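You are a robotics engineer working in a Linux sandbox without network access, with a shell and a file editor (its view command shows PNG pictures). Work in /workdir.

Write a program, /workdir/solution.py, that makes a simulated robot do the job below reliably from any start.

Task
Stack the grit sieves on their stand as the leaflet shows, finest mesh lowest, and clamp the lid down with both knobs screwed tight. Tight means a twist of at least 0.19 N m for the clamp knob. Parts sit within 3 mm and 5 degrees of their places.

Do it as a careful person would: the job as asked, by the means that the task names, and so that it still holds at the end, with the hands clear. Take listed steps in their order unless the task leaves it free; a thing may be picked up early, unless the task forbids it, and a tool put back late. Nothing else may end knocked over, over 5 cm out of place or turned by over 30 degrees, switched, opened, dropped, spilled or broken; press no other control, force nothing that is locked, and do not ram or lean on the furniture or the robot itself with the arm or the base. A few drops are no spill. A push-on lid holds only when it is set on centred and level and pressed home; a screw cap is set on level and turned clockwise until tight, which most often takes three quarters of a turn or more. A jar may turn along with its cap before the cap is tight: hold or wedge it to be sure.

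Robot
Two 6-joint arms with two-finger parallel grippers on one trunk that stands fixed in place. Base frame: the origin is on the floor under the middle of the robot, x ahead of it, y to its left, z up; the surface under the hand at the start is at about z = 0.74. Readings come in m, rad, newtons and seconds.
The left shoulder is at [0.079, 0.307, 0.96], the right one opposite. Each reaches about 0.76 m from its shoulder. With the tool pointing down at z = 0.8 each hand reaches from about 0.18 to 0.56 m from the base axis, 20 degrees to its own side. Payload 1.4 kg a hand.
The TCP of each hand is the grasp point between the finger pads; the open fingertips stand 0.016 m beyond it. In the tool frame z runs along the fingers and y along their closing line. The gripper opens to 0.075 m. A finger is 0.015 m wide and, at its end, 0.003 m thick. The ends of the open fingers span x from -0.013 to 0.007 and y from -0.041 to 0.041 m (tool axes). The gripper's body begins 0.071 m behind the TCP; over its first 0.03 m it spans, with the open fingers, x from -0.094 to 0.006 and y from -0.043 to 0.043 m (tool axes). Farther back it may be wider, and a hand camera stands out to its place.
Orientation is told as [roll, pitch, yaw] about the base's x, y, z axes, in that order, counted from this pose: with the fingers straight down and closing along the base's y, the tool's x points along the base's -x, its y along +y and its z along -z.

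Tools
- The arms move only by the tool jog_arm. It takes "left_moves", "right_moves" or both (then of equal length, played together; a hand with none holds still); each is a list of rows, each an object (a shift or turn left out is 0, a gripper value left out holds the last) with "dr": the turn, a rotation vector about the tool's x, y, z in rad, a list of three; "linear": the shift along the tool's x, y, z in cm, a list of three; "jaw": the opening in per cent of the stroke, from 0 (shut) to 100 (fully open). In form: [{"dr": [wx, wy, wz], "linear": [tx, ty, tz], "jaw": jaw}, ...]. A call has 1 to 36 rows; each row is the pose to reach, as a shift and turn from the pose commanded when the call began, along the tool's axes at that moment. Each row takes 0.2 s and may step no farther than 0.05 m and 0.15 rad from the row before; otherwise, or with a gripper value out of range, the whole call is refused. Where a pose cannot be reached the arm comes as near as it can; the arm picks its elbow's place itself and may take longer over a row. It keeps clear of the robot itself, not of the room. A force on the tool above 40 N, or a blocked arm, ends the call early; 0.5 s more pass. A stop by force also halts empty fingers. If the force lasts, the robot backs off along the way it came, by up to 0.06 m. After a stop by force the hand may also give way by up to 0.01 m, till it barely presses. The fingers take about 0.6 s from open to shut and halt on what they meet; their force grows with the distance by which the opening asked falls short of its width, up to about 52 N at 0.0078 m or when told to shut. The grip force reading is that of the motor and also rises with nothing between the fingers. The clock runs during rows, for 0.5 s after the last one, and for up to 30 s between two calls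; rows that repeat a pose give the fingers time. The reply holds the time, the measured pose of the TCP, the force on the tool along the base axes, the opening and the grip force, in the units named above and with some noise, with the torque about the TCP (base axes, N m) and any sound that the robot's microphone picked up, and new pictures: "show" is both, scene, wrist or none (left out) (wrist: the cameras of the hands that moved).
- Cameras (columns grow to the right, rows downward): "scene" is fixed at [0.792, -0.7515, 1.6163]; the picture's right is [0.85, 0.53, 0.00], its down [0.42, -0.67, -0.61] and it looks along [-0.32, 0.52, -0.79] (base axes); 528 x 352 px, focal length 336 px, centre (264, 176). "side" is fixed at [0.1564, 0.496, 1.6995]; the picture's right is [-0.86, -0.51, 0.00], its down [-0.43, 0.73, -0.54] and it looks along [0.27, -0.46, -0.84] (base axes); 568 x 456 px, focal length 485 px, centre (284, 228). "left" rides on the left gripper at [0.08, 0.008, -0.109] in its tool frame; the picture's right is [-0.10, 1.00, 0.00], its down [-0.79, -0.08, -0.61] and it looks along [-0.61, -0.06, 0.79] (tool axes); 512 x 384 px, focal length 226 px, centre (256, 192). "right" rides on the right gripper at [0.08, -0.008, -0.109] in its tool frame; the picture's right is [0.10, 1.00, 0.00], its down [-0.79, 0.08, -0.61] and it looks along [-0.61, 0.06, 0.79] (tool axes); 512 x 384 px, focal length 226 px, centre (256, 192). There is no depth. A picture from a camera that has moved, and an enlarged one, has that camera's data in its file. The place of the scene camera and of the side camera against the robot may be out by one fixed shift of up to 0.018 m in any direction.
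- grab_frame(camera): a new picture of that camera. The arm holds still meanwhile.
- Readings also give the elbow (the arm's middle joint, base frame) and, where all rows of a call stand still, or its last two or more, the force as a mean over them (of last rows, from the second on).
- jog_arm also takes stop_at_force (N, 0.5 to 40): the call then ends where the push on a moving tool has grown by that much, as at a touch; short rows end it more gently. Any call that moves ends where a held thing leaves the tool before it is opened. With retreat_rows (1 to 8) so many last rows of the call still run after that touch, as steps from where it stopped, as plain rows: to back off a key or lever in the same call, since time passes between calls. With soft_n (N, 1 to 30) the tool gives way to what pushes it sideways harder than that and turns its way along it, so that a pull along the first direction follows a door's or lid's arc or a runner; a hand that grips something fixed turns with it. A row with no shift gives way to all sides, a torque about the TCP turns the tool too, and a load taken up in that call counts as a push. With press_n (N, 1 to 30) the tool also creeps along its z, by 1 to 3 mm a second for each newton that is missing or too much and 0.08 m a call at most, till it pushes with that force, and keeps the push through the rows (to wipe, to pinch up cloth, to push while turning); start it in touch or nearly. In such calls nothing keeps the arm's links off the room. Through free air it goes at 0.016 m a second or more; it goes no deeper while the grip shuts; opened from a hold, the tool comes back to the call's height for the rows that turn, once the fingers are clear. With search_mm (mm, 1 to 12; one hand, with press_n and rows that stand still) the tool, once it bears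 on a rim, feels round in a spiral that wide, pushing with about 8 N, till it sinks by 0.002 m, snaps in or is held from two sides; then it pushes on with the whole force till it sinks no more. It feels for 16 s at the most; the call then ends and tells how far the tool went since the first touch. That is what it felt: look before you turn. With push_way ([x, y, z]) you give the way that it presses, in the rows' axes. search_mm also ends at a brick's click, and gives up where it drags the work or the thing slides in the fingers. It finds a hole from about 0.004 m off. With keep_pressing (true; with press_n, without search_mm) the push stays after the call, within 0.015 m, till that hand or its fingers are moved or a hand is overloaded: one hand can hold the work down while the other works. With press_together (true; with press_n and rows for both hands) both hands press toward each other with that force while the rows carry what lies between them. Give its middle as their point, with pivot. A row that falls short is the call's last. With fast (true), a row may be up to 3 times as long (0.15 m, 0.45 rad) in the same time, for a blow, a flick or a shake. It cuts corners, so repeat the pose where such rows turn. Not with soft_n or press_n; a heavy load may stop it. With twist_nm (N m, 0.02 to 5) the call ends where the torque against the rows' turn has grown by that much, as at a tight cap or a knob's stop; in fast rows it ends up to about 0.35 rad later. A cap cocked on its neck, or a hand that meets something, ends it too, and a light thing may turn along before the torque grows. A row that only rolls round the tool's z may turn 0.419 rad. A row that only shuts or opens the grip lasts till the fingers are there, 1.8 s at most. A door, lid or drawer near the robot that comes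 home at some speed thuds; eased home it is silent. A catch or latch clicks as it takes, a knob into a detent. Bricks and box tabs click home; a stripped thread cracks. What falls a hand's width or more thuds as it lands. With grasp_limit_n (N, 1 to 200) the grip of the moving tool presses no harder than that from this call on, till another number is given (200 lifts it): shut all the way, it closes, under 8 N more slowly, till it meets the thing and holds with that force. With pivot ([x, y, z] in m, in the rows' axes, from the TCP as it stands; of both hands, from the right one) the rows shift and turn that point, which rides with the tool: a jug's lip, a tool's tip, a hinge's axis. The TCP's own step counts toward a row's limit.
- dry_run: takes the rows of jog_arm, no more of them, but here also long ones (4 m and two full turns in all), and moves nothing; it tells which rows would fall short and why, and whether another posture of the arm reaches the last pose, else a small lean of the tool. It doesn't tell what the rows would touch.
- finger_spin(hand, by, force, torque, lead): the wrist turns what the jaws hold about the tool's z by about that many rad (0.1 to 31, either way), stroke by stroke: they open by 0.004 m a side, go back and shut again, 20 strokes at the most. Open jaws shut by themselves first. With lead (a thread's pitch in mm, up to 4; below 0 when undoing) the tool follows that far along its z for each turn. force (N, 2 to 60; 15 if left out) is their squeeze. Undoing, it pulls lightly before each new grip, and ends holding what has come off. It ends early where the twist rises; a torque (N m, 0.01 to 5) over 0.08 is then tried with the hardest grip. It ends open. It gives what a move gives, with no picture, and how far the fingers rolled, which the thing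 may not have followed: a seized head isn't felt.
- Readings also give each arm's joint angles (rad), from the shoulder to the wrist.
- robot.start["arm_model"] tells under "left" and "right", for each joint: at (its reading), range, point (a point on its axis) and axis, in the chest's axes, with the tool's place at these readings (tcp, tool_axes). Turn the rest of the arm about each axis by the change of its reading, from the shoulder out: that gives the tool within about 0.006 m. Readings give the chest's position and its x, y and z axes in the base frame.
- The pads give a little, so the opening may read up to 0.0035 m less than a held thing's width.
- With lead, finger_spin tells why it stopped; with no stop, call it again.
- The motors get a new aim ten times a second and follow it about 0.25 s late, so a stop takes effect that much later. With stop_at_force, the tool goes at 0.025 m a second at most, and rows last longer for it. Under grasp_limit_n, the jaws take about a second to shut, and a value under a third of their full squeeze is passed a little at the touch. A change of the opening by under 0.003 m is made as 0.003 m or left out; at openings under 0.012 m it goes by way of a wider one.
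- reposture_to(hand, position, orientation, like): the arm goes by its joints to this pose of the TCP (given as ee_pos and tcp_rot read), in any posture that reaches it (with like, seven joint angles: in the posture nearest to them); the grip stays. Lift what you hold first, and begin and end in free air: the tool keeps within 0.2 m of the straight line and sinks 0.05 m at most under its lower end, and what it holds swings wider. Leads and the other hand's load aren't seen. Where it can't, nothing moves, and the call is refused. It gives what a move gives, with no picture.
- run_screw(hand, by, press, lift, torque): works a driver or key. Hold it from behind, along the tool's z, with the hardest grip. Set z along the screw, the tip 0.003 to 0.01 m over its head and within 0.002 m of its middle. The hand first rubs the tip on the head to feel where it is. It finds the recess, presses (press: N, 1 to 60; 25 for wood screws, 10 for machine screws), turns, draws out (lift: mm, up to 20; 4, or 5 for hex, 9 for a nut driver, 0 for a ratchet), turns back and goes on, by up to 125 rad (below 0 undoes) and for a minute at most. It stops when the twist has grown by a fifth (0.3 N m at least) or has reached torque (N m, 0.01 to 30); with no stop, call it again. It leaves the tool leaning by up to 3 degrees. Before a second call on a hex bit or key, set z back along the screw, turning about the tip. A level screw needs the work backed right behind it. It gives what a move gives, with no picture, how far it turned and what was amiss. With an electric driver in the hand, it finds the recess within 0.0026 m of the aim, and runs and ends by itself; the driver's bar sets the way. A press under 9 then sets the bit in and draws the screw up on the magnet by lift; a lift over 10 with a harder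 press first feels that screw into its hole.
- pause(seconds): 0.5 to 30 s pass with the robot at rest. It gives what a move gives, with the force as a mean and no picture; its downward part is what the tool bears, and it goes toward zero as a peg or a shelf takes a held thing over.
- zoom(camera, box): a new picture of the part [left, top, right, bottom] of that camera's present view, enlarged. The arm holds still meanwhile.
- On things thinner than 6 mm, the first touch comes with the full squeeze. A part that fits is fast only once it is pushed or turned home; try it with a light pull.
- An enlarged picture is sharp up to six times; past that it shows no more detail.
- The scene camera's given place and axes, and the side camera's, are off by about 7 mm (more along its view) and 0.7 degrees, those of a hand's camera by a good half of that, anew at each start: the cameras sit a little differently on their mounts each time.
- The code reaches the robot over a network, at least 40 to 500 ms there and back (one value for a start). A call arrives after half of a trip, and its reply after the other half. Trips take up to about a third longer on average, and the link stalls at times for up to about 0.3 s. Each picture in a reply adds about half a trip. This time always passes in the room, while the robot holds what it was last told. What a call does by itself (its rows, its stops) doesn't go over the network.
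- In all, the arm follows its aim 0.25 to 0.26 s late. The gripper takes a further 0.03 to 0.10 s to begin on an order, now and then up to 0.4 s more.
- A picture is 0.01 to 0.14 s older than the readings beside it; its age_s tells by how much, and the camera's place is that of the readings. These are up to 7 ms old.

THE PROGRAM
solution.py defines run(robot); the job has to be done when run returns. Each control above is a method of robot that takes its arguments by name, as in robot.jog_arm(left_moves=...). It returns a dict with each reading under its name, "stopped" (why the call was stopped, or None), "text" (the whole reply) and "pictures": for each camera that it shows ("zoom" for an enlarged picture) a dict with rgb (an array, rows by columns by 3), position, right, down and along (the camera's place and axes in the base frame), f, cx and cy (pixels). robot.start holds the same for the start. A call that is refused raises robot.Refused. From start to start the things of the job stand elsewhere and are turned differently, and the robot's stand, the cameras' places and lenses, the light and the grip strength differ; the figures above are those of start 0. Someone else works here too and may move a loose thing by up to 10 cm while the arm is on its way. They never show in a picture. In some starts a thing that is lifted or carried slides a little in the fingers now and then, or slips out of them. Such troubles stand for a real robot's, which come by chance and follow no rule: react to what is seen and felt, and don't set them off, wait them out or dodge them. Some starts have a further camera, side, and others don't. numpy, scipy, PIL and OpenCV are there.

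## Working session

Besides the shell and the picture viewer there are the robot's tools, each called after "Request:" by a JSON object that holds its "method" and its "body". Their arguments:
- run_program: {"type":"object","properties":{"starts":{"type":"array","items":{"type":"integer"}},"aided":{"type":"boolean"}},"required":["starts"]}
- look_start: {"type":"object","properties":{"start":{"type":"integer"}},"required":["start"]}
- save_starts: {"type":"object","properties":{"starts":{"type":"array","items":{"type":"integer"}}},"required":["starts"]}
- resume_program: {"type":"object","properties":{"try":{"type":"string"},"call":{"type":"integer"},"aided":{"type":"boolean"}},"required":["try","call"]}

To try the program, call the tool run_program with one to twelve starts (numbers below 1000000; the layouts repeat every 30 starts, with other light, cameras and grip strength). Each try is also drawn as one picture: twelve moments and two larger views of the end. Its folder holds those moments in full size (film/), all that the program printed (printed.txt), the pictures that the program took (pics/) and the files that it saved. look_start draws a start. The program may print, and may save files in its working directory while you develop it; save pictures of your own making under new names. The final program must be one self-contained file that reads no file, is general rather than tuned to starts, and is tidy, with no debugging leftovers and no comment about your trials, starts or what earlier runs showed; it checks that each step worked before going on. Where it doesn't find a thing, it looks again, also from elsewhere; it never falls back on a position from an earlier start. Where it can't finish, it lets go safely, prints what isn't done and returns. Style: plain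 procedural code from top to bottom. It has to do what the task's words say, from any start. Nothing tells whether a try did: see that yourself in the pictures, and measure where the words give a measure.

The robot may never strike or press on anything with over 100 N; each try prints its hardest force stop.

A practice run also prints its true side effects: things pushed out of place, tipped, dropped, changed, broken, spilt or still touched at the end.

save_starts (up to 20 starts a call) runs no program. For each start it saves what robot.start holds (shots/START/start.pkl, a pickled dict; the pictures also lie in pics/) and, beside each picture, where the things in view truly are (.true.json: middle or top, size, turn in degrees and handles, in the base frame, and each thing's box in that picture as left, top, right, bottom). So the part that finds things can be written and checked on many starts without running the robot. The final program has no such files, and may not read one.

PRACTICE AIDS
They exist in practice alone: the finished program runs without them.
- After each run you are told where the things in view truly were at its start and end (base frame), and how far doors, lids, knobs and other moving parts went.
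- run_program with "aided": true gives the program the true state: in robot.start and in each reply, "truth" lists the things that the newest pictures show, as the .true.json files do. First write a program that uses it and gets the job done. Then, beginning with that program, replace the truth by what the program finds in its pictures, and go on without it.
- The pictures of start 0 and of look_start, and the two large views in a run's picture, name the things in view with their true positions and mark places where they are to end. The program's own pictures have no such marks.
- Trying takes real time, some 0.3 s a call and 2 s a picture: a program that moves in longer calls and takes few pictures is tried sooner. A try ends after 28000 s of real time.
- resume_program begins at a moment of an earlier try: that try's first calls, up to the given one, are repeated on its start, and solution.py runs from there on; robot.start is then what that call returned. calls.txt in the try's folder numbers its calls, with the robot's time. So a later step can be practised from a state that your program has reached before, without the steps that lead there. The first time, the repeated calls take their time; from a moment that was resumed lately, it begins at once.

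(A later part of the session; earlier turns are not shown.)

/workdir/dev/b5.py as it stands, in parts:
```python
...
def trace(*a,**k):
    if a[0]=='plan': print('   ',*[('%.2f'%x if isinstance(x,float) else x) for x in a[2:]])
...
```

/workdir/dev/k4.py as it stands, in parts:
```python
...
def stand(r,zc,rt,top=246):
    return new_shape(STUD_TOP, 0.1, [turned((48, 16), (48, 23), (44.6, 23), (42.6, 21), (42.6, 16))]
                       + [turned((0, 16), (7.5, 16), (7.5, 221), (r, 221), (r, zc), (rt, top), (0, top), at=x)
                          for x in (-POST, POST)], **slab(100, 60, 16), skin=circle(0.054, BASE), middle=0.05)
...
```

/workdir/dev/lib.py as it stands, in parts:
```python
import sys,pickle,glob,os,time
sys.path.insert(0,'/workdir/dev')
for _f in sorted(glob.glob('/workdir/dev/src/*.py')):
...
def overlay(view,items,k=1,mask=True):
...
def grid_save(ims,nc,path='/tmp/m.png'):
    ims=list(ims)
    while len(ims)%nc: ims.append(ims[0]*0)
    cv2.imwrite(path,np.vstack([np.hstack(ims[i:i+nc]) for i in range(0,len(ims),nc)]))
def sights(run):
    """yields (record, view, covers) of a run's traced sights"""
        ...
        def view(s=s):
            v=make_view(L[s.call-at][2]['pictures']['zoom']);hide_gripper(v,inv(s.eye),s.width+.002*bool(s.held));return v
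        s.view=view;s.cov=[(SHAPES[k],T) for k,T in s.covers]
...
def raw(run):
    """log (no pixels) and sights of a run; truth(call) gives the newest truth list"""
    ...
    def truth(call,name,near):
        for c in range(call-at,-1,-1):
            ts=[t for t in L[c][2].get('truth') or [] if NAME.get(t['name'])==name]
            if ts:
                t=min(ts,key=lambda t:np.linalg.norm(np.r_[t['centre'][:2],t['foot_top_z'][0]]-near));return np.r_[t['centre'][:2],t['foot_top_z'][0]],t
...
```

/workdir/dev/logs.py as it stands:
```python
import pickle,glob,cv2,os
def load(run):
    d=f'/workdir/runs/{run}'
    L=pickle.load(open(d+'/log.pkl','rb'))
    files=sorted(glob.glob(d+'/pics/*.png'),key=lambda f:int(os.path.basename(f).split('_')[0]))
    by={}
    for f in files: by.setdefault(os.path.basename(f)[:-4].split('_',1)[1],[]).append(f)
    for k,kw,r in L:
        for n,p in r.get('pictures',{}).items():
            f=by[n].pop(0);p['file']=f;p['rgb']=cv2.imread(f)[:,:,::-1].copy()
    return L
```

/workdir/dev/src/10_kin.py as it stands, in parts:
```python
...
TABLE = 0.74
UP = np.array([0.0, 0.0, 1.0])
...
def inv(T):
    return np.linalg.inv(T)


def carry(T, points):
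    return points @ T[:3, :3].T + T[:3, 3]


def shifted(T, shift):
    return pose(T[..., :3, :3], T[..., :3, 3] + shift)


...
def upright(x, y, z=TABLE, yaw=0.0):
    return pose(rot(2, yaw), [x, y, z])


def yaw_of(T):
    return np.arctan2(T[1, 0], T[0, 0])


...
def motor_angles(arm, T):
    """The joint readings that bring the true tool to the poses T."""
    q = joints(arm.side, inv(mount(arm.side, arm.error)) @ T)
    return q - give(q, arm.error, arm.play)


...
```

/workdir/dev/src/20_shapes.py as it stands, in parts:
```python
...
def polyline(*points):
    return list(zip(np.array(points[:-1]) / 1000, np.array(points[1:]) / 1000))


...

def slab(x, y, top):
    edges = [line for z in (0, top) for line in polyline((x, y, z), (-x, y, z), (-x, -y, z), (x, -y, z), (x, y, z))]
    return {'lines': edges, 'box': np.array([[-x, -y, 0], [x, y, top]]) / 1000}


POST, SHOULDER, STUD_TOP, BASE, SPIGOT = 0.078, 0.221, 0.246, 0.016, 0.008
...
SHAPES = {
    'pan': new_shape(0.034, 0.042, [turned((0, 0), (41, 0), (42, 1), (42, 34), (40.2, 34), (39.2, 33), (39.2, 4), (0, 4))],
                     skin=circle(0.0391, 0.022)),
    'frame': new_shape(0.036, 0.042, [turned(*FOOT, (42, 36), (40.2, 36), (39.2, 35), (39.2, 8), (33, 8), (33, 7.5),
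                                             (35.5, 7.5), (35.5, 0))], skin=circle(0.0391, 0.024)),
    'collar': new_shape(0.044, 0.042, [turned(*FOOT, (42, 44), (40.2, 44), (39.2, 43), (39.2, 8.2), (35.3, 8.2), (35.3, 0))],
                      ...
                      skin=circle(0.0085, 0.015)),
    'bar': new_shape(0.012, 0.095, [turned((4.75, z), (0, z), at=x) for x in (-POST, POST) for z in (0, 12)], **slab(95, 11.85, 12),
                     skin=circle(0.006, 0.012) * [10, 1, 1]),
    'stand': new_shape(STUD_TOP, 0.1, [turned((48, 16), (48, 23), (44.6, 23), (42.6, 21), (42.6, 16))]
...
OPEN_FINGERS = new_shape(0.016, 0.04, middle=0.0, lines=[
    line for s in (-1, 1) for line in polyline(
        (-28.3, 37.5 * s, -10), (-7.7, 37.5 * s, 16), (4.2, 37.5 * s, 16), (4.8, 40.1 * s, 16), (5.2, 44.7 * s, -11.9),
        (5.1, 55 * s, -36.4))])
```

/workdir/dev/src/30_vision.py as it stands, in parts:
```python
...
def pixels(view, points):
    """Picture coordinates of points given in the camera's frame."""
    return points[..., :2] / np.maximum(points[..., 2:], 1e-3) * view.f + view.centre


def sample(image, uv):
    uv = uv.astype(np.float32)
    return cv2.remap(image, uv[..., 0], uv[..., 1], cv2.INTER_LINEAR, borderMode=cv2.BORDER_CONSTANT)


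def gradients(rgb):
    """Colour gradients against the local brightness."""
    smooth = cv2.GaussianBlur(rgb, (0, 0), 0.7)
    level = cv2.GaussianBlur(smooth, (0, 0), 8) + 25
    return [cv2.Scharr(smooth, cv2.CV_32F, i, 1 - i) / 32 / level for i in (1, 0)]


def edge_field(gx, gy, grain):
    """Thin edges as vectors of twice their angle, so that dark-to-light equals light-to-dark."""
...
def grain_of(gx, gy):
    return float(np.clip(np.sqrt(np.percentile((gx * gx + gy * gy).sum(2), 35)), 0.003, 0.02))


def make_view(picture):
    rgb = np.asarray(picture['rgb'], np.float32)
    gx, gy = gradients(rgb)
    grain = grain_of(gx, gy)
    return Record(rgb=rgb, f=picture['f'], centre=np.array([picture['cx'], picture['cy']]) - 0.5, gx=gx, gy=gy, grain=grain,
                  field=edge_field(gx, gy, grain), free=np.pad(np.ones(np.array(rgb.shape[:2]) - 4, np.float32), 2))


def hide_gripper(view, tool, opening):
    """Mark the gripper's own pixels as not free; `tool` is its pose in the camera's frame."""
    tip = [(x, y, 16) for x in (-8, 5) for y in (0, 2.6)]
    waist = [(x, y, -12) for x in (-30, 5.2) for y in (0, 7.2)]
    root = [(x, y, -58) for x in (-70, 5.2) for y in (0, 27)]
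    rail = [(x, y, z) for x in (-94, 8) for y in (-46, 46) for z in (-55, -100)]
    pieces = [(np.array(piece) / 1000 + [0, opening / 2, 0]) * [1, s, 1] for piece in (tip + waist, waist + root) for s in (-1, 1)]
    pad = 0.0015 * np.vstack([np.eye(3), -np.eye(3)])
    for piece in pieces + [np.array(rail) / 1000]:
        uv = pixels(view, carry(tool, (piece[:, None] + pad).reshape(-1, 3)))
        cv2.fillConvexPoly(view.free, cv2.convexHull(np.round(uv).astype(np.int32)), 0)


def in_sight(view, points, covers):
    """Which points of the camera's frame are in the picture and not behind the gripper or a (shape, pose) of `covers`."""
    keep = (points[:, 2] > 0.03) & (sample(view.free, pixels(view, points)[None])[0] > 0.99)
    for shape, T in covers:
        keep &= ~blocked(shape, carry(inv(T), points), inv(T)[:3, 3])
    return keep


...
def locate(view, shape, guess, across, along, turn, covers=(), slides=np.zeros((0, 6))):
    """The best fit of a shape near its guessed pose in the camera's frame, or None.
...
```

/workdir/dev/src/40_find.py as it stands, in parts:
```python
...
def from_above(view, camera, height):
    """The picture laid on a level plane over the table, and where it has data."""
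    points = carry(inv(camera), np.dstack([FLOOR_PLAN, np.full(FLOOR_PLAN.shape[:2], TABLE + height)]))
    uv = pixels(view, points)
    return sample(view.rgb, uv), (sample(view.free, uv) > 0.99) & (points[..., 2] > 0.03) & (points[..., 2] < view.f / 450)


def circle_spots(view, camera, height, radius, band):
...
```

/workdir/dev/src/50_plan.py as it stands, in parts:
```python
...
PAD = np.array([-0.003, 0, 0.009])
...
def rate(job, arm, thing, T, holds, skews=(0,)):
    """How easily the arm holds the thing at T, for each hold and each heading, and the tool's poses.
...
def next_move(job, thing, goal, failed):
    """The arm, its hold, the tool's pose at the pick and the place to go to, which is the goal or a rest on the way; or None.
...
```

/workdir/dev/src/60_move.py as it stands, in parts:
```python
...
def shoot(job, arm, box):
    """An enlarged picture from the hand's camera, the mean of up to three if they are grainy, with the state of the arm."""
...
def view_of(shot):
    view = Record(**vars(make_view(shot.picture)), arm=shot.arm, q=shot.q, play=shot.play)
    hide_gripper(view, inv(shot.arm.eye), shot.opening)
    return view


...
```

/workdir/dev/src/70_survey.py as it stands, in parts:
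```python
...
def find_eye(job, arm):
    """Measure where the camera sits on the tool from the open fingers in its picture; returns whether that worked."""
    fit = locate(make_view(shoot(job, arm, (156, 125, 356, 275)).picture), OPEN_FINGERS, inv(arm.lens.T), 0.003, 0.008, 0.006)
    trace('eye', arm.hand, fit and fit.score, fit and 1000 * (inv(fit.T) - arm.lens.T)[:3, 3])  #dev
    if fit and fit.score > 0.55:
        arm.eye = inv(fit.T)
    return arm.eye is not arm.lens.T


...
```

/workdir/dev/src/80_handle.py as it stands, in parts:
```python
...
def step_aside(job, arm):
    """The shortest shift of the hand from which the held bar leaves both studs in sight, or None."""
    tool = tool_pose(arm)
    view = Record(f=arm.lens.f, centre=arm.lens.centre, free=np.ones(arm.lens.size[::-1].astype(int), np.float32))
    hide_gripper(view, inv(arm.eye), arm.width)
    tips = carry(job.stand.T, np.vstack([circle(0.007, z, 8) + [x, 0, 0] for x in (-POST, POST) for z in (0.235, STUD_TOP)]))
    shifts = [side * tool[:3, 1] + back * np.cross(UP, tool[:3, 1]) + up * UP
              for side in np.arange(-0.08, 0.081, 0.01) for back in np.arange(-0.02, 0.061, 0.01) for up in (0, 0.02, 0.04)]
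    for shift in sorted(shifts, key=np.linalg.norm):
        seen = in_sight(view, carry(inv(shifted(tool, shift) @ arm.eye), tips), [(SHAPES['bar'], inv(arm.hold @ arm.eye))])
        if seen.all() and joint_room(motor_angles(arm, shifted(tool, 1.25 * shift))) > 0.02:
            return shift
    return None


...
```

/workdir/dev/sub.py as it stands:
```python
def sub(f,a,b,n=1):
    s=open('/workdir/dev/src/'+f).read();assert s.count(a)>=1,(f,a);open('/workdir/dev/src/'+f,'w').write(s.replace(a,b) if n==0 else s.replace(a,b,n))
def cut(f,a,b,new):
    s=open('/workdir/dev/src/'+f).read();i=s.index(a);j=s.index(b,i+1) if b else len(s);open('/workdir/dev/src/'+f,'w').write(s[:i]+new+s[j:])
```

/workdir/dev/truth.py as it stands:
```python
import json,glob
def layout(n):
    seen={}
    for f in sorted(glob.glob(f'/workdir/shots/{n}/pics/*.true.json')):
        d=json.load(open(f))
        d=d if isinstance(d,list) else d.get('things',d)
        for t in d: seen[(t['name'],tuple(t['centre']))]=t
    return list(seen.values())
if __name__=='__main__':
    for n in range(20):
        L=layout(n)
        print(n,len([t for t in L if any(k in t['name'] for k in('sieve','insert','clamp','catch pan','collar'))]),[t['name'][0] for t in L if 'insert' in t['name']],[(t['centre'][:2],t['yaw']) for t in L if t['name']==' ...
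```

```bash
cd /workdir/dev; export OMP_NUM_THREADS=1; cat > /tmp/ed.py <<'E'
import sys; sys.path.insert(0,'/workdir/dev')
from sub import *
cut('30_vision.py','def make_view(picture):','    tip = [(x, y, 16)','''def make_view(picture, eye):
    """A picture made ready for fitting; `eye` is the camera's pose on the tool."""
    rgb = np.asarray(picture['rgb'], np.float32)
    gx, gy = gradients(rgb)
    grain = grain_of(gx, gy)
    return Record(rgb=rgb, f=picture['f'], centre=np.array([picture['cx'], picture['cy']]) - 0.5, gx=gx, gy=gy, grain=grain,
                  eye=eye, field=edge_field(gx, gy, grain), free=np.pad(np.ones(np.array(rgb.shape[:2]) - 4, np.float32), 2))


def hide_gripper(view, opening):
    """Mark the gripper's own pixels as not free."""
''')
sub('30_vision.py','carry(tool, (piece[:, None]','carry(inv(view.eye), (piece[:, None]')
sub('30_vision.py','''    keep = (points[:, 2] > 0.03) & (sample(view.free, pixels(view, points)[None])[0] > 0.99)
''','''    uv = pixels(view, points)
    before_gripper = (carry(view.eye, points)[:, 0] > 0.008) & (uv > 2).all(1) & (uv + 3 < view.free.shape[::-1]).all(1)
    keep = (points[:, 2] > 0.03) & (before_gripper | (sample(view.free, uv[None])[0] > 0.99))
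''')
sub('60_move.py','make_view(shot.picture)','make_view(shot.picture, shot.arm.eye)')
sub('60_move.py','hide_gripper(view, inv(shot.arm.eye), shot.opening)','hide_gripper(view, shot.opening)')
sub('70_survey.py','''    fit = locate(make_view(shoot(job, arm, (156, 125, 356, 275)).picture), OPEN_FINGERS, inv(arm.lens.T), 0.003, 0.008, 0.006)
''','''    view = make_view(shoot(job, arm, (156, 125, 356, 275)).picture, arm.lens.T)
    fit = locate(view, OPEN_FINGERS, inv(arm.lens.T), 0.003, 0.008, 0.006)
''')
sub('80_handle.py','centre=arm.lens.centre, free=','centre=arm.lens.centre, eye=arm.eye, free=')
sub('80_handle.py','hide_gripper(view, inv(arm.eye), arm.width)','hide_gripper(view, arm.width)')
sub('20_shapes.py','''def slab(x, y, top):
    edges = [line for z in (0, top) for line in polyline((x, y, z), (-x, y, z), (-x, -y, z), (x, -y, z), (x, y, z))]
''','''def slab(x, y, top, corners=False):
    edges = [line for z in (0, top) for line in polyline((x, y, z), (-x, y, z), (-x, -y, z), (x, -y, z), (x, y, z))]
    edges += [polyline((u, v, 0), (u, v, top))[0] for u in (-x, x) for v in (-y, y) if corners]
''')
sub('20_shapes.py''',''' for z in (0, 12)], **slab(95, 11.85, 12),
                     skin=''',''' for z in (0, 12)],
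                     **slab(95, 11.85, 12, corners=True), skin=''')
E
python /tmp/ed.py; sed -i "s/v=make_view(L\[s.call-at\]\[2\]\['pictures'\]\['zoom'\]);hide_gripper(v,inv(s.eye),s.width/v=make_view(L[s.call-at][2]['pictures']['zoom'],s.eye);hide_gripper(v,s.width/" lib.py; grep -c "s.eye);hide" lib.py
cat > b7.py <<'E'
from lib import *
import re
"""replay the held bar's fits with the present shapes; errors at the last look before each lowering"""
ims=[]
for run in sys.argv[1:]:
    d='/workdir/runs/'+run;L,_,truth=raw(run);S=list(sights(run));on=False;last=None;G=None;new={}
    for s in S:
        if s.held!='bar': G=None
        elif s.name=='bar' and s.call not in new:
            if G is None: G=inv(s.camera)@s.T
            v=s.view();x,y,z=inv(s.eye)[:3,:3].T;lever=carry(G,SHAPES['bar'].middle)-carry(inv(s.eye),PAD)
            slides=np.array([np.r_[0.004*x,0,0,0],np.r_[0.004*z,0,0,0],0.1*np.r_[np.cross(y,lever),y]])
            f=locate(v,SHAPES['bar'],G,.002,.002,.03,s.cov);g=locate(v,SHAPES['bar'],G,.001,.001,.02,s.cov,slides=slides)
            if g and (not f or g.score>f.score+.06): f=g
            if f.score>.25: G=f.T
            new[s.call]=(s,v,f,G)
    for l in open(d+'/trace.txt'):
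        w=l.split()
        if w[1:2]==['plan']: on=w[2]=='bar';tag=on and f'{w[3][0]} p{w[10]} {w[12][1:]}'
        if on and w[1]=='miss': last=int(w[0])
        if on and w[1]=='down' and last:
            b,v,f,G=new[last];W=b.camera@G
            s=[s for s in S if s.call<=last and s.name=='stand'][-1]
            SW=s.camera@locate(s.view(),SHAPES['stand'],inv(s.camera)@s.T,*s.sds,s.cov).T
            (pb,tb),(ps,ts)=truth(last,'bar',b.T[:3,3]),truth(last,'stand',s.T[:3,3])
            x=SW[:3,0]*np.sign(SW[:3,0]@b.camera[:3,2]);R=np.array([x,np.cross(UP,x),UP])
            bel=W[:3,3]-carry(SW,UP*SHOULDER);tru=np.array(tb['centre'])-UP*.006-ps-UP*SHOULDER
            wrap=lambda a:(a+90)%180-90
            print(run[9:],tag,last,'sc %.2f was %.2f'%(f.score,b.fit.score),'err',np.round(1000*R@(bel-tru),1),'%.1f'%(wrap(np.degrees(yaw_of(W)-yaw_of(SW)))-wrap(tb['yaw']-ts['yaw'])));last=None
            ims.append(overlay(v,[(SHAPES['bar'],G,(0,255,0),b.cov),(SHAPES['stand'],inv(b.camera)@SW,(0,0,255))],mask=False))
grid_save([ims[i] for i in np.unique(np.linspace(0,len(ims)-1,9).astype(int))],3)
E
python b7.py 033_start148 033_start152 029_start28
```

```text
1
148 l p60.0 -0.049 532 sc 0.59 was 0.80 err [-0.1  1.   4.9] 0.4
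148 l p60.0 -0.049 548 sc 0.59 was 0.82 err [ 0.6 -0.5  6.8] 0.4
148 l p60.0 -0.049 564 sc 0.61 was 0.84 err [ 2.9 -1.2  8.1] -0.3
148 l p60.0 -0.049 582 sc 0.74 was 0.85 err [ 2.8 -0.6 15.7] -0.7
148 l p60.0 -0.049 606 sc 0.77 was 0.79 err [ 3.1 -1.1 16.2] -1.6
148 l p60.0 -0.049 624 sc 0.70 was 0.78 err [-7.7 -0.9 14.9] -0.1
148 l p55.0 -0.094 675 sc 0.87 was 0.59 err [ 0.4 -3.5  2. ] 0.0
148 l p55.0 -0.094 696 sc 0.87 was 0.88 err [-0.3 -6.   1. ] -1.8
148 l p55.0 -0.094 711 sc 0.77 was 0.91 err [ 0.7 -5.9  1.6] -1.8
148 l p55.0 -0.094 726 sc 0.87 was 0.90 err [-0.1 -6.5  1.4] -3.0
148 l p55.0 -0.094 745 sc 0.78 was 0.68 err [  0.1 -10.1   1. ] -3.9
148 l p55.0 -0.094 759 sc 0.86 was 0.77 err [ 0.2 -7.7  0.7] -2.9
148 l p55.0 -0.094 778 sc 0.90 was 0.92 err [ 0.9 -9.2  1. ] -5.1
148 l p60.0 -0.009 835 sc 0.70 was 0.93 err [ 0.1  0.1 -1.5] -0.8
152 l p70.0 -0.049 374 sc 0.55 was 0.48 err [-1.6 -0.1  0.6] 0.4
152 l p70.0 -0.049 395 sc 0.51 was 0.47 err [-1.2 -0.5  0.9] 0.2
152 l p70.0 -0.049 423 sc 0.53 was 0.48 err [-0.9 -0.3  0.4] -0.2
152 l p70.0 -0.049 444 sc 0.55 was 0.55 err [3.9 0.6 0.8] 0.2
28 l p60.0 -0.049 393 sc 0.74 was 0.82 err [2.1 1.4 2.5] 0.0
```

View /tmp/m.png

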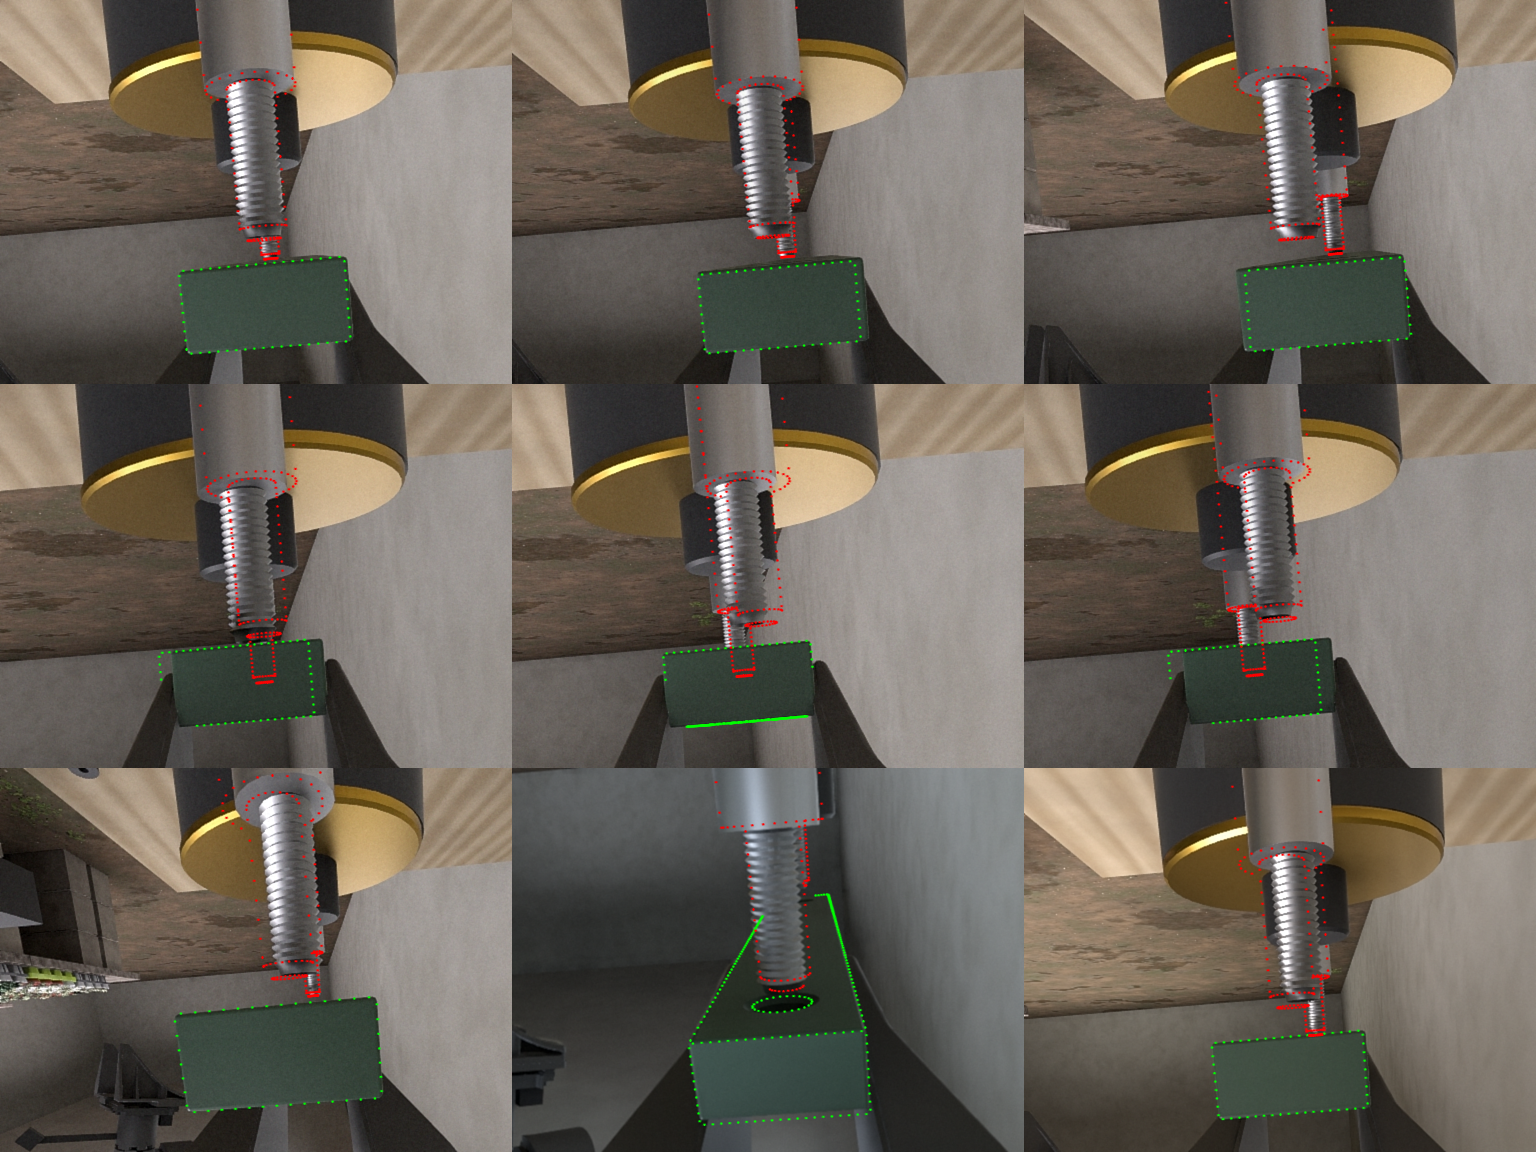

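```bash
cd /workdir/dev; export OMP_NUM_THREADS=1; cat > b8.py <<'E'
from lib import *
import lib
"""the bar's plan for every layout, from checkpoints; follows rests to the goal"""
out=[]
def trace(*a,**k):
    if a[0]=='plan': out.append('%s st%d e%.2f,%.2f p%.0f %+.0f'%(a[2][0],a[4],a[6],a[7],a[9],1000*a[11][0]+8)+(' lid' if a[4] and a[13][2]>.8 else ''))
lib.trace=trace
by={}
for f in sorted(glob.glob('/workdir/runs/0[23]*/trace.txt')):
    c=[int(l.split()[0]) for l in open(f) if ' plan bar' in l];run=f.split('/')[-2]
    if c and run[:3] in('020','021','029','033') and os.path.exists(f[:-9]+'job%04d.pkl'%c[0]): by[int(run[9:])%30]=f[:-9]+'job%04d.pkl'%c[0]
for n in sorted(by):
    if sys.argv[1:] and str(n) not in sys.argv[1:]: continue
    job=pickle.load(open(by[n],'rb'));bar=[t for t in job.things if t.name=='bar'][0];out.clear()
    goal=upright(*job.stand.T[:2,3],TABLE+SHOULDER,yaw_of(job.stand.T))
    for k in range(4):
        m=next_move(job,bar,goal,[])
        if m is None: out.append('NONE');break
        out[-1]+=' sk%.0f'%((np.degrees(yaw_of(inv(bar.T)@m.tool@inv(m.hold)))+90)%180-90)
        if m.place is goal:
            e,tools=rate(job,m.arm,bar,goal,m.hold[None]);m.arm.q=motor_angles(m.arm,shifted(tools[0,e.argmax()],UP*.04));m.arm.hold=m.hold;m.arm.width=.023
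            sh=step_aside(job,m.arm);out.append('aside '+str(None if sh is None else round(1000*np.linalg.norm(sh))));break
        bar.T=m.place
    print(n,' | '.join(out),flush=True)
E
time python b8.py > /tmp/before.txt 2>&1; cat /tmp/before.txt
```

```text
0 r st0 e0.69,0.57 p40 +20 sk-6 | aside 45
1 r st0 e0.83,0.86 p20 +2 sk0 | aside 70
2 r st1 e0.37,0.67 p40 -60 lid sk-24 | l st0 e0.59,0.55 p70 -41 sk0 | aside 0
3 r st0 e0.66,0.65 p40 -60 sk0 | aside 41
4 r st0 e0.81,0.84 p20 -18 sk0 | aside 61
5 l st0 e0.86,0.88 p20 +2 sk0 | aside 70
6 l st0 e0.60,0.68 p45 -0 sk0 | aside 41
7 l st0 e0.55,0.67 p40 -0 sk-30 | aside 45
8 r st0 e0.60,0.54 p40 -85 sk0 | aside 54
9 r st1 e0.70,0.66 p40 -60 lid sk0 | l st0 e0.74,0.72 p55 -1 sk0 | aside 51
10 l st0 e0.71,0.76 p35 -40 sk0 | aside 41
11 l st0 e0.19,0.17 p45 -0 sk12 | aside 32
12 r st0 e0.67,0.54 p40 -60 sk0 | aside 41
13 l st0 e0.42,0.31 p45 +20 sk12 | aside 42
14 r st0 e0.70,0.71 p30 +41 sk0 | aside 78
15 l st1 e0.63,0.70 p40 -60 lid sk0 | l st0 e0.56,0.46 p80 -61 sk0 | aside 0
16 l st0 e-0.17,-0.04 p50 -1 sk12 | aside 32
17 r st0 e0.38,0.35 p45 -85 sk0 | aside 42
18 l st1 e0.75,0.75 p40 -40 lid sk0 | r st0 e0.57,0.53 p70 -41 sk0 | aside 0
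20 r st0 e0.76,0.90 p20 -18 sk6 | aside 51
21 l st0 e0.83,0.86 p15 +3 sk6 | aside 55
22 r st0 e0.82,0.84 p25 -19 sk0 | aside 51
23 r st0 e0.81,0.79 p35 +0 sk0 | aside 54
24 l st1 e0.76,0.86 p25 +1 lid sk6 | r st0 e0.68,0.67 p55 -41 sk0 | aside 20
25 l st0 e0.32,0.29 p30 +86 sk-30 | aside None
26 r st0 e0.78,0.89 p15 -17 sk6 | aside 55
27 r st0 e0.74,0.73 p40 -40 sk0 | aside 41
28 r st1 e0.83,0.84 p30 -19 lid sk0 | l st0 e0.66,0.64 p60 -41 sk0 | aside 0
29 l st0 e0.50,0.30 p45 +20 sk6 | aside 36
real	0m36.392s
user	0m36.089s
sys	0m0.236s
```

```bash
cd /workdir/dev; ls; wc -l src/*.py; cat src/50_plan.py
```

```text
a1.py
a2.py
a3.py
a4.py
b1.py
b2.py
b3.py
b4.py
b5.py
b6.py
b7.py
b8.py
base0.py
build.py
c1.py
c2.py
c3.py
c4.py
c5.py
c6.py
c7.py
c8.py
c9.py
d1.py
devlog.py
dr1.py
dr2.py
dr3.py
dr4.py
dr5.py
e1.py
e2.py
e3.py
e4.py
e5.py
f1.py
f2.py
f3.py
final_v1.py
g1.py
g2.py
g3.py
geo.py
k1.py
k2.py
k3.py
k4.py
kin.py
l1.py
l2.py
l3.py
lab
lib.py
lint.py
logs.py
mask.py
mont.py
mp.py
ms.py
mv.py
mz.py
p1.py
p2.py
p3.py
p4.py
p5.py
p6.py
p7.py
plan.py
s1.py
s10.py
s11.py
s12.py
s13.py
s14.py
s15.py
s16.py
s2.py
s3.py
s4.py
s5.py
s6.py
s7.py
s8.py
s9.py
shapes.py
src
src_bak1
src_bak2
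src_bak3
src_bak4
src_bak5
src_bak6
src_bak7
src_bak8
st.py
sub.py
t1.py
t2.py
t3.py
t4.py
t5.py
t6.py
t7.py
t8.py
track.py
truth.py
x1.py
x2.py
x3.py
x4.py
x5.py
x6.py
x7.py
x8.py
x9.py
  191 src/10_kin.py
   59 src/20_shapes.py
  215 src/30_vision.py
  226 src/40_find.py
  303 src/50_plan.py
  138 src/60_move.py
  159 src/70_survey.py
  298 src/80_handle.py
  101 src/90_tighten.py
   41 src/95_run.py
 1731 total


# ---------------------------------------------------------------- keeping clear of things

FINGER_BALLS = np.array([(x, 0.8 * r, z, r) for z, r, xs in (
    (0.012, 0.004, (-0.007, 0.001)), (0.002, 0.005, (-0.014, -0.007, 0.0)), (-0.011, 0.006, (-0.023, -0.012, -0.001)),
    (-0.027, 0.009, (-0.034, -0.019, -0.004)), (-0.046, 0.013, (-0.048, -0.028, -0.008))) for x in xs])
HAND_BALLS = np.array([(x, y, -0.07, 0.018) for x in (-0.08, -0.056, -0.032, -0.008) for y in (-0.03, 0, 0.03)]
                      + [(-0.044, 0, z, 0.034) for z in (-0.1, -0.125, -0.15, -0.172)] + [(-0.078, 0, -0.095, 0.022)]
                      + [(x, 0, -0.113, 0.011) for x in (0, 0.02, 0.04, 0.06)] + [(0.082, 0, -0.111, 0.022)])
LINK_BALLS = (np.array([(0, 0, z, 0.05) for z in (0.18, 0.26)]),
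              np.array([(-0.06, 0, z, 0.042) for z in (0.03, 0.08, 0.125, 0.165, 0.205, 0.245)]),
              np.array([(-0.06, 0, 0.074, 0.038), (-0.05, 0, 0.035, 0.038)]))
POLAR_SCALE = np.array([0.4, 1, 1, 0.15, 0.15, 0.15])


def block(x, y, top, radius, half=(0, 0), yaw=0.0, bottom=0.0):
    """An upright obstacle with a rounded-rectangle footprint."""
    return x, y, yaw, half[0], half[1], radius, (top + bottom) / 2, (top - bottom) / 2


def blocks_of(name, T):
    (x, y, z), yaw, shape = T[:3, 3], yaw_of(T), shape_of(name)
    if name == 'stand':
        return [block(x, y, z + BASE, 0, (0.1, 0.06), yaw), block(x, y, z + 0.023, 0.048)] + [
            block(*carry(T, np.array([s, 0, top])), radius) for s in (-POST, POST)
            for top, radius in ((SHOULDER, 0.0075), (STUD_TOP, 0.004))]
    if name == 'leaflet':
        return [block(x, y, z + shape.height * k / 6, 0.008, (0.016 * (7 - k), 0.21), yaw) for k in range(1, 7)]
    if name == 'bar':
        return [block(x, y, z + shape.height, 0, (0.095, 0.012), yaw, z)]
    return [block(x, y, z + shape.height, shape.radius, bottom=z)]


def blocks_around(job, thing):
    return [b for other in job.things if other is not thing and not other.lost for b in blocks_of(other.name, other.T)]


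def is_under(b, T):
    """Whether the block is what a part at T stands on or in."""
    return b[6] - b[7] < T[2, 3] - 0.001 and gap(np.array([[*T[:2, 3], b[6]]]), 0, [b]) == 0


def fixed_blocks(job, arm):
    """The robot's plate, the arm's own foot, the other arm where it rests, and what lies beside the work area."""
    return [block(0.03, 0, 0.9, 0.008, (0.12, 0.44), bottom=0.83), block(0.06, -0.3 * arm.side, 0.99, 0.05),
            block(0.11, 0.35 * arm.side, 1.3, 0.08, (0.07, 0), arm.side * np.pi / 4, 0.9)] + job.sides


def hull_points(name):
    shape = shape_of(name)
    if name == 'bar':
        return np.array([(x, y, z) for x in np.linspace(-0.095, 0.095, 11) for y in (-0.012, 0.012) for z in (0, 0.012)])
    return np.vstack([circle(shape.radius, 0, 16), circle(shape.radius / 2, 0, 6), circle(shape.radius, shape.height, 16)])


def body(arm, q, opening, load=np.zeros((0, 3))):
    """Centres and radii of balls that cover the fingers, the load, the hand and the arm, in that order."""
    finger = FINGER_BALLS + [0, opening / 2, 0, 0]
    tool = np.vstack([finger, finger * [1, -1, 1, 1], np.c_[load, np.full(len(load), 0.001)], HAND_BALLS])
    frames = true_links(arm, q)
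    sets = list(zip(frames[3:] + frames[:3], (tool,) + LINK_BALLS))
    centres = [balls[:, :3] @ np.swapaxes(T[..., :3, :3], -1, -2) + T[..., None, :3, 3] for T, balls in sets]
    return np.concatenate(centres, -2), np.concatenate([balls[:, 3] for _, balls in sets])


def gap(centres, radii, blocks):
    """The least distance between a set of balls and the blocks."""
    x, y, z = np.ascontiguousarray(np.moveaxis(centres, -1, 0), np.float32)
    least = np.ones_like(x)
    for bx, by, yaw, hx, hy, radius, bz, hz in np.array(blocks, np.float32):
        u, v = x - bx, y - by
        if hx or hy:
            c, s = np.cos(yaw), np.sin(yaw)
            u, v = np.maximum(abs(c * u + s * v) - hx, 0), np.maximum(abs(c * v - s * u) - hy, 0)
        side, up = np.maximum(np.sqrt(u * u + v * v) - radius, 0), np.maximum(abs(z - bz) - hz, 0)
        least = np.minimum(least, side * side + up * up)
    return (np.sqrt(least) - radii).min(-1)


def polar(arm, T):
    """A tool pose as bearing, radius and height from the arm's foot, heading against the bearing, roll and pitch."""
    x, y, z = T[:3, 3] - mount(arm.side)[:3, 3]
    bearing = np.arctan2(y, x)
    heading, roll, pitch = Rotation.from_matrix(rot(2, -bearing) @ T[:3, :3] @ DOWN).as_euler('ZXY')
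    return np.array([bearing, np.hypot(x, y), z, heading, roll, -pitch])


def from_polar(arm, u):
    bearing, radius, z, heading, roll, pitch = np.moveaxis(u, -1, 0)
    return pose(rot(2, bearing + heading) @ rot(0, roll) @ rot(1, -pitch) @ DOWN,
                mount(arm.side)[:3, 3] + np.stack([radius * np.cos(bearing), radius * np.sin(bearing), z], -1))


def between(a, b):
    count = int(np.linalg.norm((b - a) * POLAR_SCALE) / 0.006) + 2
    return a + np.outer(np.arange(1, count + 1) / count, b - a)


def route(start, goal, room, wanted, keep_level):
    """Polar waypoints from start to goal with `room` of `wanted` or more, less near a tight end; None if none is found."""
    ends = np.minimum(room(np.array([start, goal])), wanted) - 0.002

    def free_share(a, b):
        u = between(a, b)
        need = [end + 0.15 * np.maximum(np.linalg.norm((u - tip) * POLAR_SCALE, axis=1) - 0.02, 0)
                for end, tip in zip(ends, (start, goal))]
        bad = np.flatnonzero(room(u) < np.minimum(np.minimum(*need), wanted))
        return bad[0] / len(u) if len(bad) else 1.0

    def grow(tree, target):
        near = int(np.argmin(np.linalg.norm((np.array([u for u, _ in tree]) - target) * POLAR_SCALE, axis=1)))
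        share = free_share(tree[near][0], target)
        if share > 0:
            tree.append((tree[near][0] + share * (target - tree[near][0]), near))
        return share

    def branch(tree):
        at, path = len(tree) - 1, []
        while at is not None:
            u, at = tree[at]
            path.append(u)
        return path

    if free_share(start, goal) == 1:
        return [start, goal]
    rng = np.random.default_rng(0)
    trees = [(start, None)], [(goal, None)]
    for turn in range(1500):
        mine, other = trees[turn % 2], trees[1 - turn % 2]
        seed = mine[rng.integers(len(mine))][0] if rng.random() < 0.6 else start + rng.random() * (goal - start)
        spread = rng.choice([0.02, 0.05, 0.1]) / POLAR_SCALE * [1, 1, 1, 1, 0, 0 if keep_level and turn < 700 else 0.5]
        if grow(mine, seed + rng.normal(size=6) * spread) > 0 and grow(other, mine[-1][0]) == 1:
            path = branch(trees[0])[::-1] + branch(trees[1])[1:]
            for _ in range(80):
                i, j = np.sort(rng.integers(len(path) - 1, size=2))
                a, b = (path[k] + rng.random() * (path[k + 1] - path[k]) for k in (i, j))
                if i < j and free_share(a, b) == 1:
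                    path = path[:i + 1] + [a, b] + path[j + 1:]
            return path
    return None


def free_way(job, arm, goal):
    """Tool poses, one for each row, that lead to the goal well above the loose parts and around all else; or None."""
    blocks = fixed_blocks(job, arm) + [block(0.5, 0, TABLE + 0.045, 2)] + [
        b for thing in job.things if thing is not arm.part and not thing.lost and (thing.seated or not on_table(thing.T))
        for b in blocks_of(thing.name, thing.T)]
    load = carry(inv(arm.hold), hull_points(arm.part.name)) if arm.part else np.zeros((0, 3))

    def room(u):
        q = motor_angles(arm, from_polar(arm, u))
        return np.minimum(gap(*body(arm, q, arm.width, load), blocks), 0.25 * joint_room(q))

    for wanted in (0.025, 0.012):
        path = route(polar(arm, tool_pose(arm)), polar(arm, goal), room, wanted, arm.part is not None)
        if path:
            u = np.vstack([path[0]] + [between(a, b) for a, b in zip(path, path[1:])])
            steps = np.diff(u, axis=0)
            rows = np.maximum(np.linalg.norm(steps * POLAR_SCALE, axis=1) / np.clip(room(u[1:]), 0.008, 0.03),
                              abs(np.diff(motor_angles(arm, from_polar(arm, u)), axis=0)).max(1) / 0.15)
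            rows = np.r_[0, np.cumsum(np.maximum(rows, np.hypot(abs(steps[:, 0] + steps[:, 3]), abs(steps[:, 4:]).sum(1)) / 0.12))]
            at = np.linspace(0, rows[-1], int(rows[-1]) + 2)[1:]
            return from_polar(arm, np.stack([np.interp(at, rows, column) for column in u.T], -1))
    return None


# ---------------------------------------------------------------- choosing a grip

def new_grip(tip, opening, width, sink, slack, offsets=((0, 0, 0),)):
    """How a part is held and seated.

    `tip` is the fingertips' height over its foot, `width` the opening when shut on it, `sink` how deep it goes into its
    seat, `slack` how well it has to be lined up for that, and `offsets` are the places to hold it.
    """
    return Record(tip=tip, opening=opening, width=width, sink=sink, slack=slack, offsets=np.array(offsets))


PAD = np.array([-0.003, 0, 0.009])
HEADINGS, SKEWS = np.radians(np.arange(0, 360, 7.5)), range(-30, 31, 6)
WALL = (0, -0.0406, 0), (0, 0.0406, 0)
GRIPS = {'pan': new_grip(0.021, 0.022, 0.003, 0.007, 0.0008, WALL),
         'frame': new_grip(0.023, 0.022, 0.003, SPIGOT, 0.0007, WALL),
         'collar': new_grip(0.031, 0.022, 0.003, SPIGOT, 0.0007, WALL),
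         'insert': new_grip(0.012, 0.03, 0.014, 0.028, 0.0005),
         'lid': new_grip(0.016, 0.04, 0.026, SPIGOT, 0.0007),
         'knob': new_grip(0.004, 0.04, 0.0256, 0.0055, 0.0004),
         'point': new_grip(0.003, 0.0, 0.0, 0.0, 0.0),
         'bar': new_grip(0.003, 0.048, 0.024, 0.025, 0.0004, [(x / 1000, 0, 0) for x in (-85, -60, -40, -20, 0, 20, 40, 60, 85)])}


def grip_of(name):
    return GRIPS[name.split()[-1]]


def holds_for(name):
    """The tool's pose in the part's frame for each way to grip it."""
    pitch = np.radians(np.arange(0, 86, 5))[:, None]
    R = tool_rotation(0, pitch)
    pad = grip_of(name).offsets + UP * (grip_of(name).tip + 0.007 * np.cos(pitch) + 0.008 * np.sin(pitch))[..., None]
    return pose(R, pad - R @ PAD).reshape(-1, 4, 4)


def rise_at(name, T):
    """How far above T the hand comes and goes."""
    return max(grip_of(name).sink + 0.015, 0.026, TABLE + 0.07 - T[2, 3])


def rate(job, arm, thing, T, holds, skews=(0,)):
    """How easily the arm holds the thing at T, for each hold and each heading, and the tool's poses.

    With `skews` the fingers may come down askew on the bar, which turns into line as they shut.
    """
    name = thing.name
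    turns = HEADINGS if shape_of(name).round else np.array([0, np.pi])
    square = (T @ upright(0, 0, 0, turns))[:, None] @ holds[:, None, None]
    R = rot(2, np.radians(skews)) @ square[..., :3, :3]
    tools = pose(R, square[..., :3, 3] + (square[..., :3, :3] - R) @ PAD)
    q = motor_angles(arm, np.array([tools, shifted(tools, T[:3, 2] * rise_at(name, T))]))
    room = joint_room(q).min(0)
    ease, near = np.full(room.shape, -np.inf), room > 0.03
    if near.any():
        table = block(0.5, 0, TABLE, 2)
        others, hosts = fixed_blocks(job, arm), [table] + blocks_of(name, T)
        for b in blocks_around(job, thing):
            (hosts if is_under(b, T) else others).append(b)
        centres, radii = body(arm, q[:, near], grip_of(name).opening)
        hand = 2 * len(FINGER_BALLS)
        clear = np.minimum(gap(centres, radii, others).min(0), gap(centres[0, :, hand:], radii[hand:], hosts))
        clear[gap(centres[0, :, :hand], radii[:hand], [table]) < -0.001] = 0
        if len(skews) > 1:
            turned_to = (tools @ inv(holds)[:, None, None])[near]
            swept = hull_points(name) @ np.swapaxes(turned_to[:, :3, :3], 1, 2) + turned_to[:, None, :3, 3]
            clear[(gap(swept, 0.002, others) < 0) & (np.broadcast_to(skews, near.shape)[near] != 0)] = 0
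        ease[near] = np.where(clear > 0.003, np.minimum(np.minimum(room[near] / 0.25, clear / 0.02), 1), -np.inf)
    dislike = 0.2 * np.arccos(-holds[:, 2, 2]) + 3 * abs(holds[:, 0, 3] + 0.015) * (name == 'bar')
    ease -= dislike[:, None, None] + 0.008 * np.abs(skews) + 0.05 * abs(q[0, ..., 5])
    return ease.reshape(len(holds), -1), tools.reshape(len(holds), -1, 4, 4)


def rests(job, thing):
    """Free places where the thing can be put down for a new grip."""
    yaws = [0] if shape_of(thing.name).round else np.radians(np.arange(0, 180, 15))
    blocks = blocks_around(job, thing)
    places = [upright(x, y, TABLE, yaw) for x in np.arange(0.28, 0.57, 0.04) for y in np.arange(-0.4, 0.41, 0.05)
              if cv2.pointPolygonTest(job.area, (float(x), float(y)), True) > -0.005 for yaw in yaws]
    places = [T for T in places if gap(carry(T, hull_points(thing.name)), 0, blocks) > 0.014]
    for lid in job.things:
        if lid.name == 'lid' and thing.name == 'bar':
            places += [upright(*lid.T[:2, 3], lid.T[2, 3] + SHAPES['lid'].height, yaw_of(job.stand.T) + yaw) for yaw in yaws[2:-1]]
    return places


def next_move(job, thing, goal, failed):
    """The arm, its hold, the tool's pose at the pick and the place to go to, which is the goal or a rest on the way; or None.

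    Holds like those of the `failed` moves are the less liked.
    """
    holds = holds_for(thing.name)

    def best_headings(T, skews=(0,)):
        ease, tools = (np.concatenate(part) for part in zip(*[rate(job, arm, thing, T, holds, skews) for arm in job.arms]))
        return ease.max(1), tools[np.arange(len(ease)), ease.argmax(1)]

    here, tools = best_headings(thing.T, SKEWS if thing.name == 'bar' and on_table(thing.T) else (0,))
    for move in failed:
        unlike = np.linalg.norm((holds - move.hold)[:, :3] * [4, 0, 0, 30], axis=(1, 2))
        here -= 0.2 * np.concatenate([np.exp(-unlike ** 2) * (arm is move.arm) for arm in job.arms])
    places = [goal]
    if np.minimum(here, best_headings(goal)[0]).max() < 0.25:
        places += rests(job, thing)
    ease = np.array([best_headings(T)[0] for T in places])
    onward, totals = np.where(np.arange(len(places)) == 0, 1.0, -np.inf), []
    for stops in range(3):
        eases = np.broadcast_arrays(here, ease, onward[:, None])
        totals.append(np.min(eases, 0) + 0.1 * np.sum(eases, 0) - 0.4 * stops)
        onward = np.minimum(ease, np.minimum(ease, onward[:, None]).max(0)).max(1)
    if np.max(totals) == -np.inf:
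        return None
    _, place, way = np.unravel_index(np.argmax(totals), np.shape(totals))
    trace('plan', thing.name, job.arms[way // len(holds)].hand, 'stops', _, 'ease', here[way], ease[place, way], 'pitch', np.degrees(np.arccos(-holds[way % len(holds), 2, 2])), 'off', holds[way % len(holds), :2, 3], 'to', places[place][:3, 3])  #dev
    return Record(arm=job.arms[way // len(holds)], hold=holds[way % len(holds)], tool=tools[way], place=places[place])


def best_drag(job, bar):
    """The arm and the tool's first and last pose to draw one end of the bar round to where it can be gripped."""
    rest = Record(**{**vars(job), 'things': [thing for thing in job.things if thing is not bar]})
    blocks = blocks_around(job, bar)
    point, holds, drags = Record(name='point'), holds_for('point'), [Record(merit=-np.inf)]
    for end, turn in product((-1, 1), np.radians([-40, -30, -20, -12, 12, 20, 30, 40])):
        after = nudged(bar.T, np.r_[0, 0, 0, turn * UP], carry(bar.T, np.array([-0.09 * end, 0, 0])))
        if gap(carry(after, hull_points('bar')), 0.008, blocks) > 0:
            gain = max(rate(job, arm, bar, after, holds_for('bar'), SKEWS)[0].max() for arm in job.arms)
            first, last = (upright(*carry(T, end * np.array([0.082, -np.sign(turn) * aside, 0]))[:2])
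                           for T, aside in ((bar.T, 0.035), (after, 0.022)))
            for arm in job.arms:
                (ease, tools), (last_ease, last_tools) = rate(job, arm, point, first, holds), rate(rest, arm, point, last, holds)
                both = np.minimum(ease.max(1), last_ease.max(1))
                k = both.argmax()
                drags.append(Record(arm=arm, first=tools[k, ease[k].argmax()], last=last_tools[k, last_ease[k].argmax()],
                                    merit=min(both[k], 0.3) + max(gain, -1)))
                trace('drag', end, np.degrees(turn), arm.hand, both[k], gain, 5 * k, 7.5 * ease[k].argmax(), 7.5 * last_ease[k].argmax())  #dev
    return max(drags, key=lambda way: way.merit)
```

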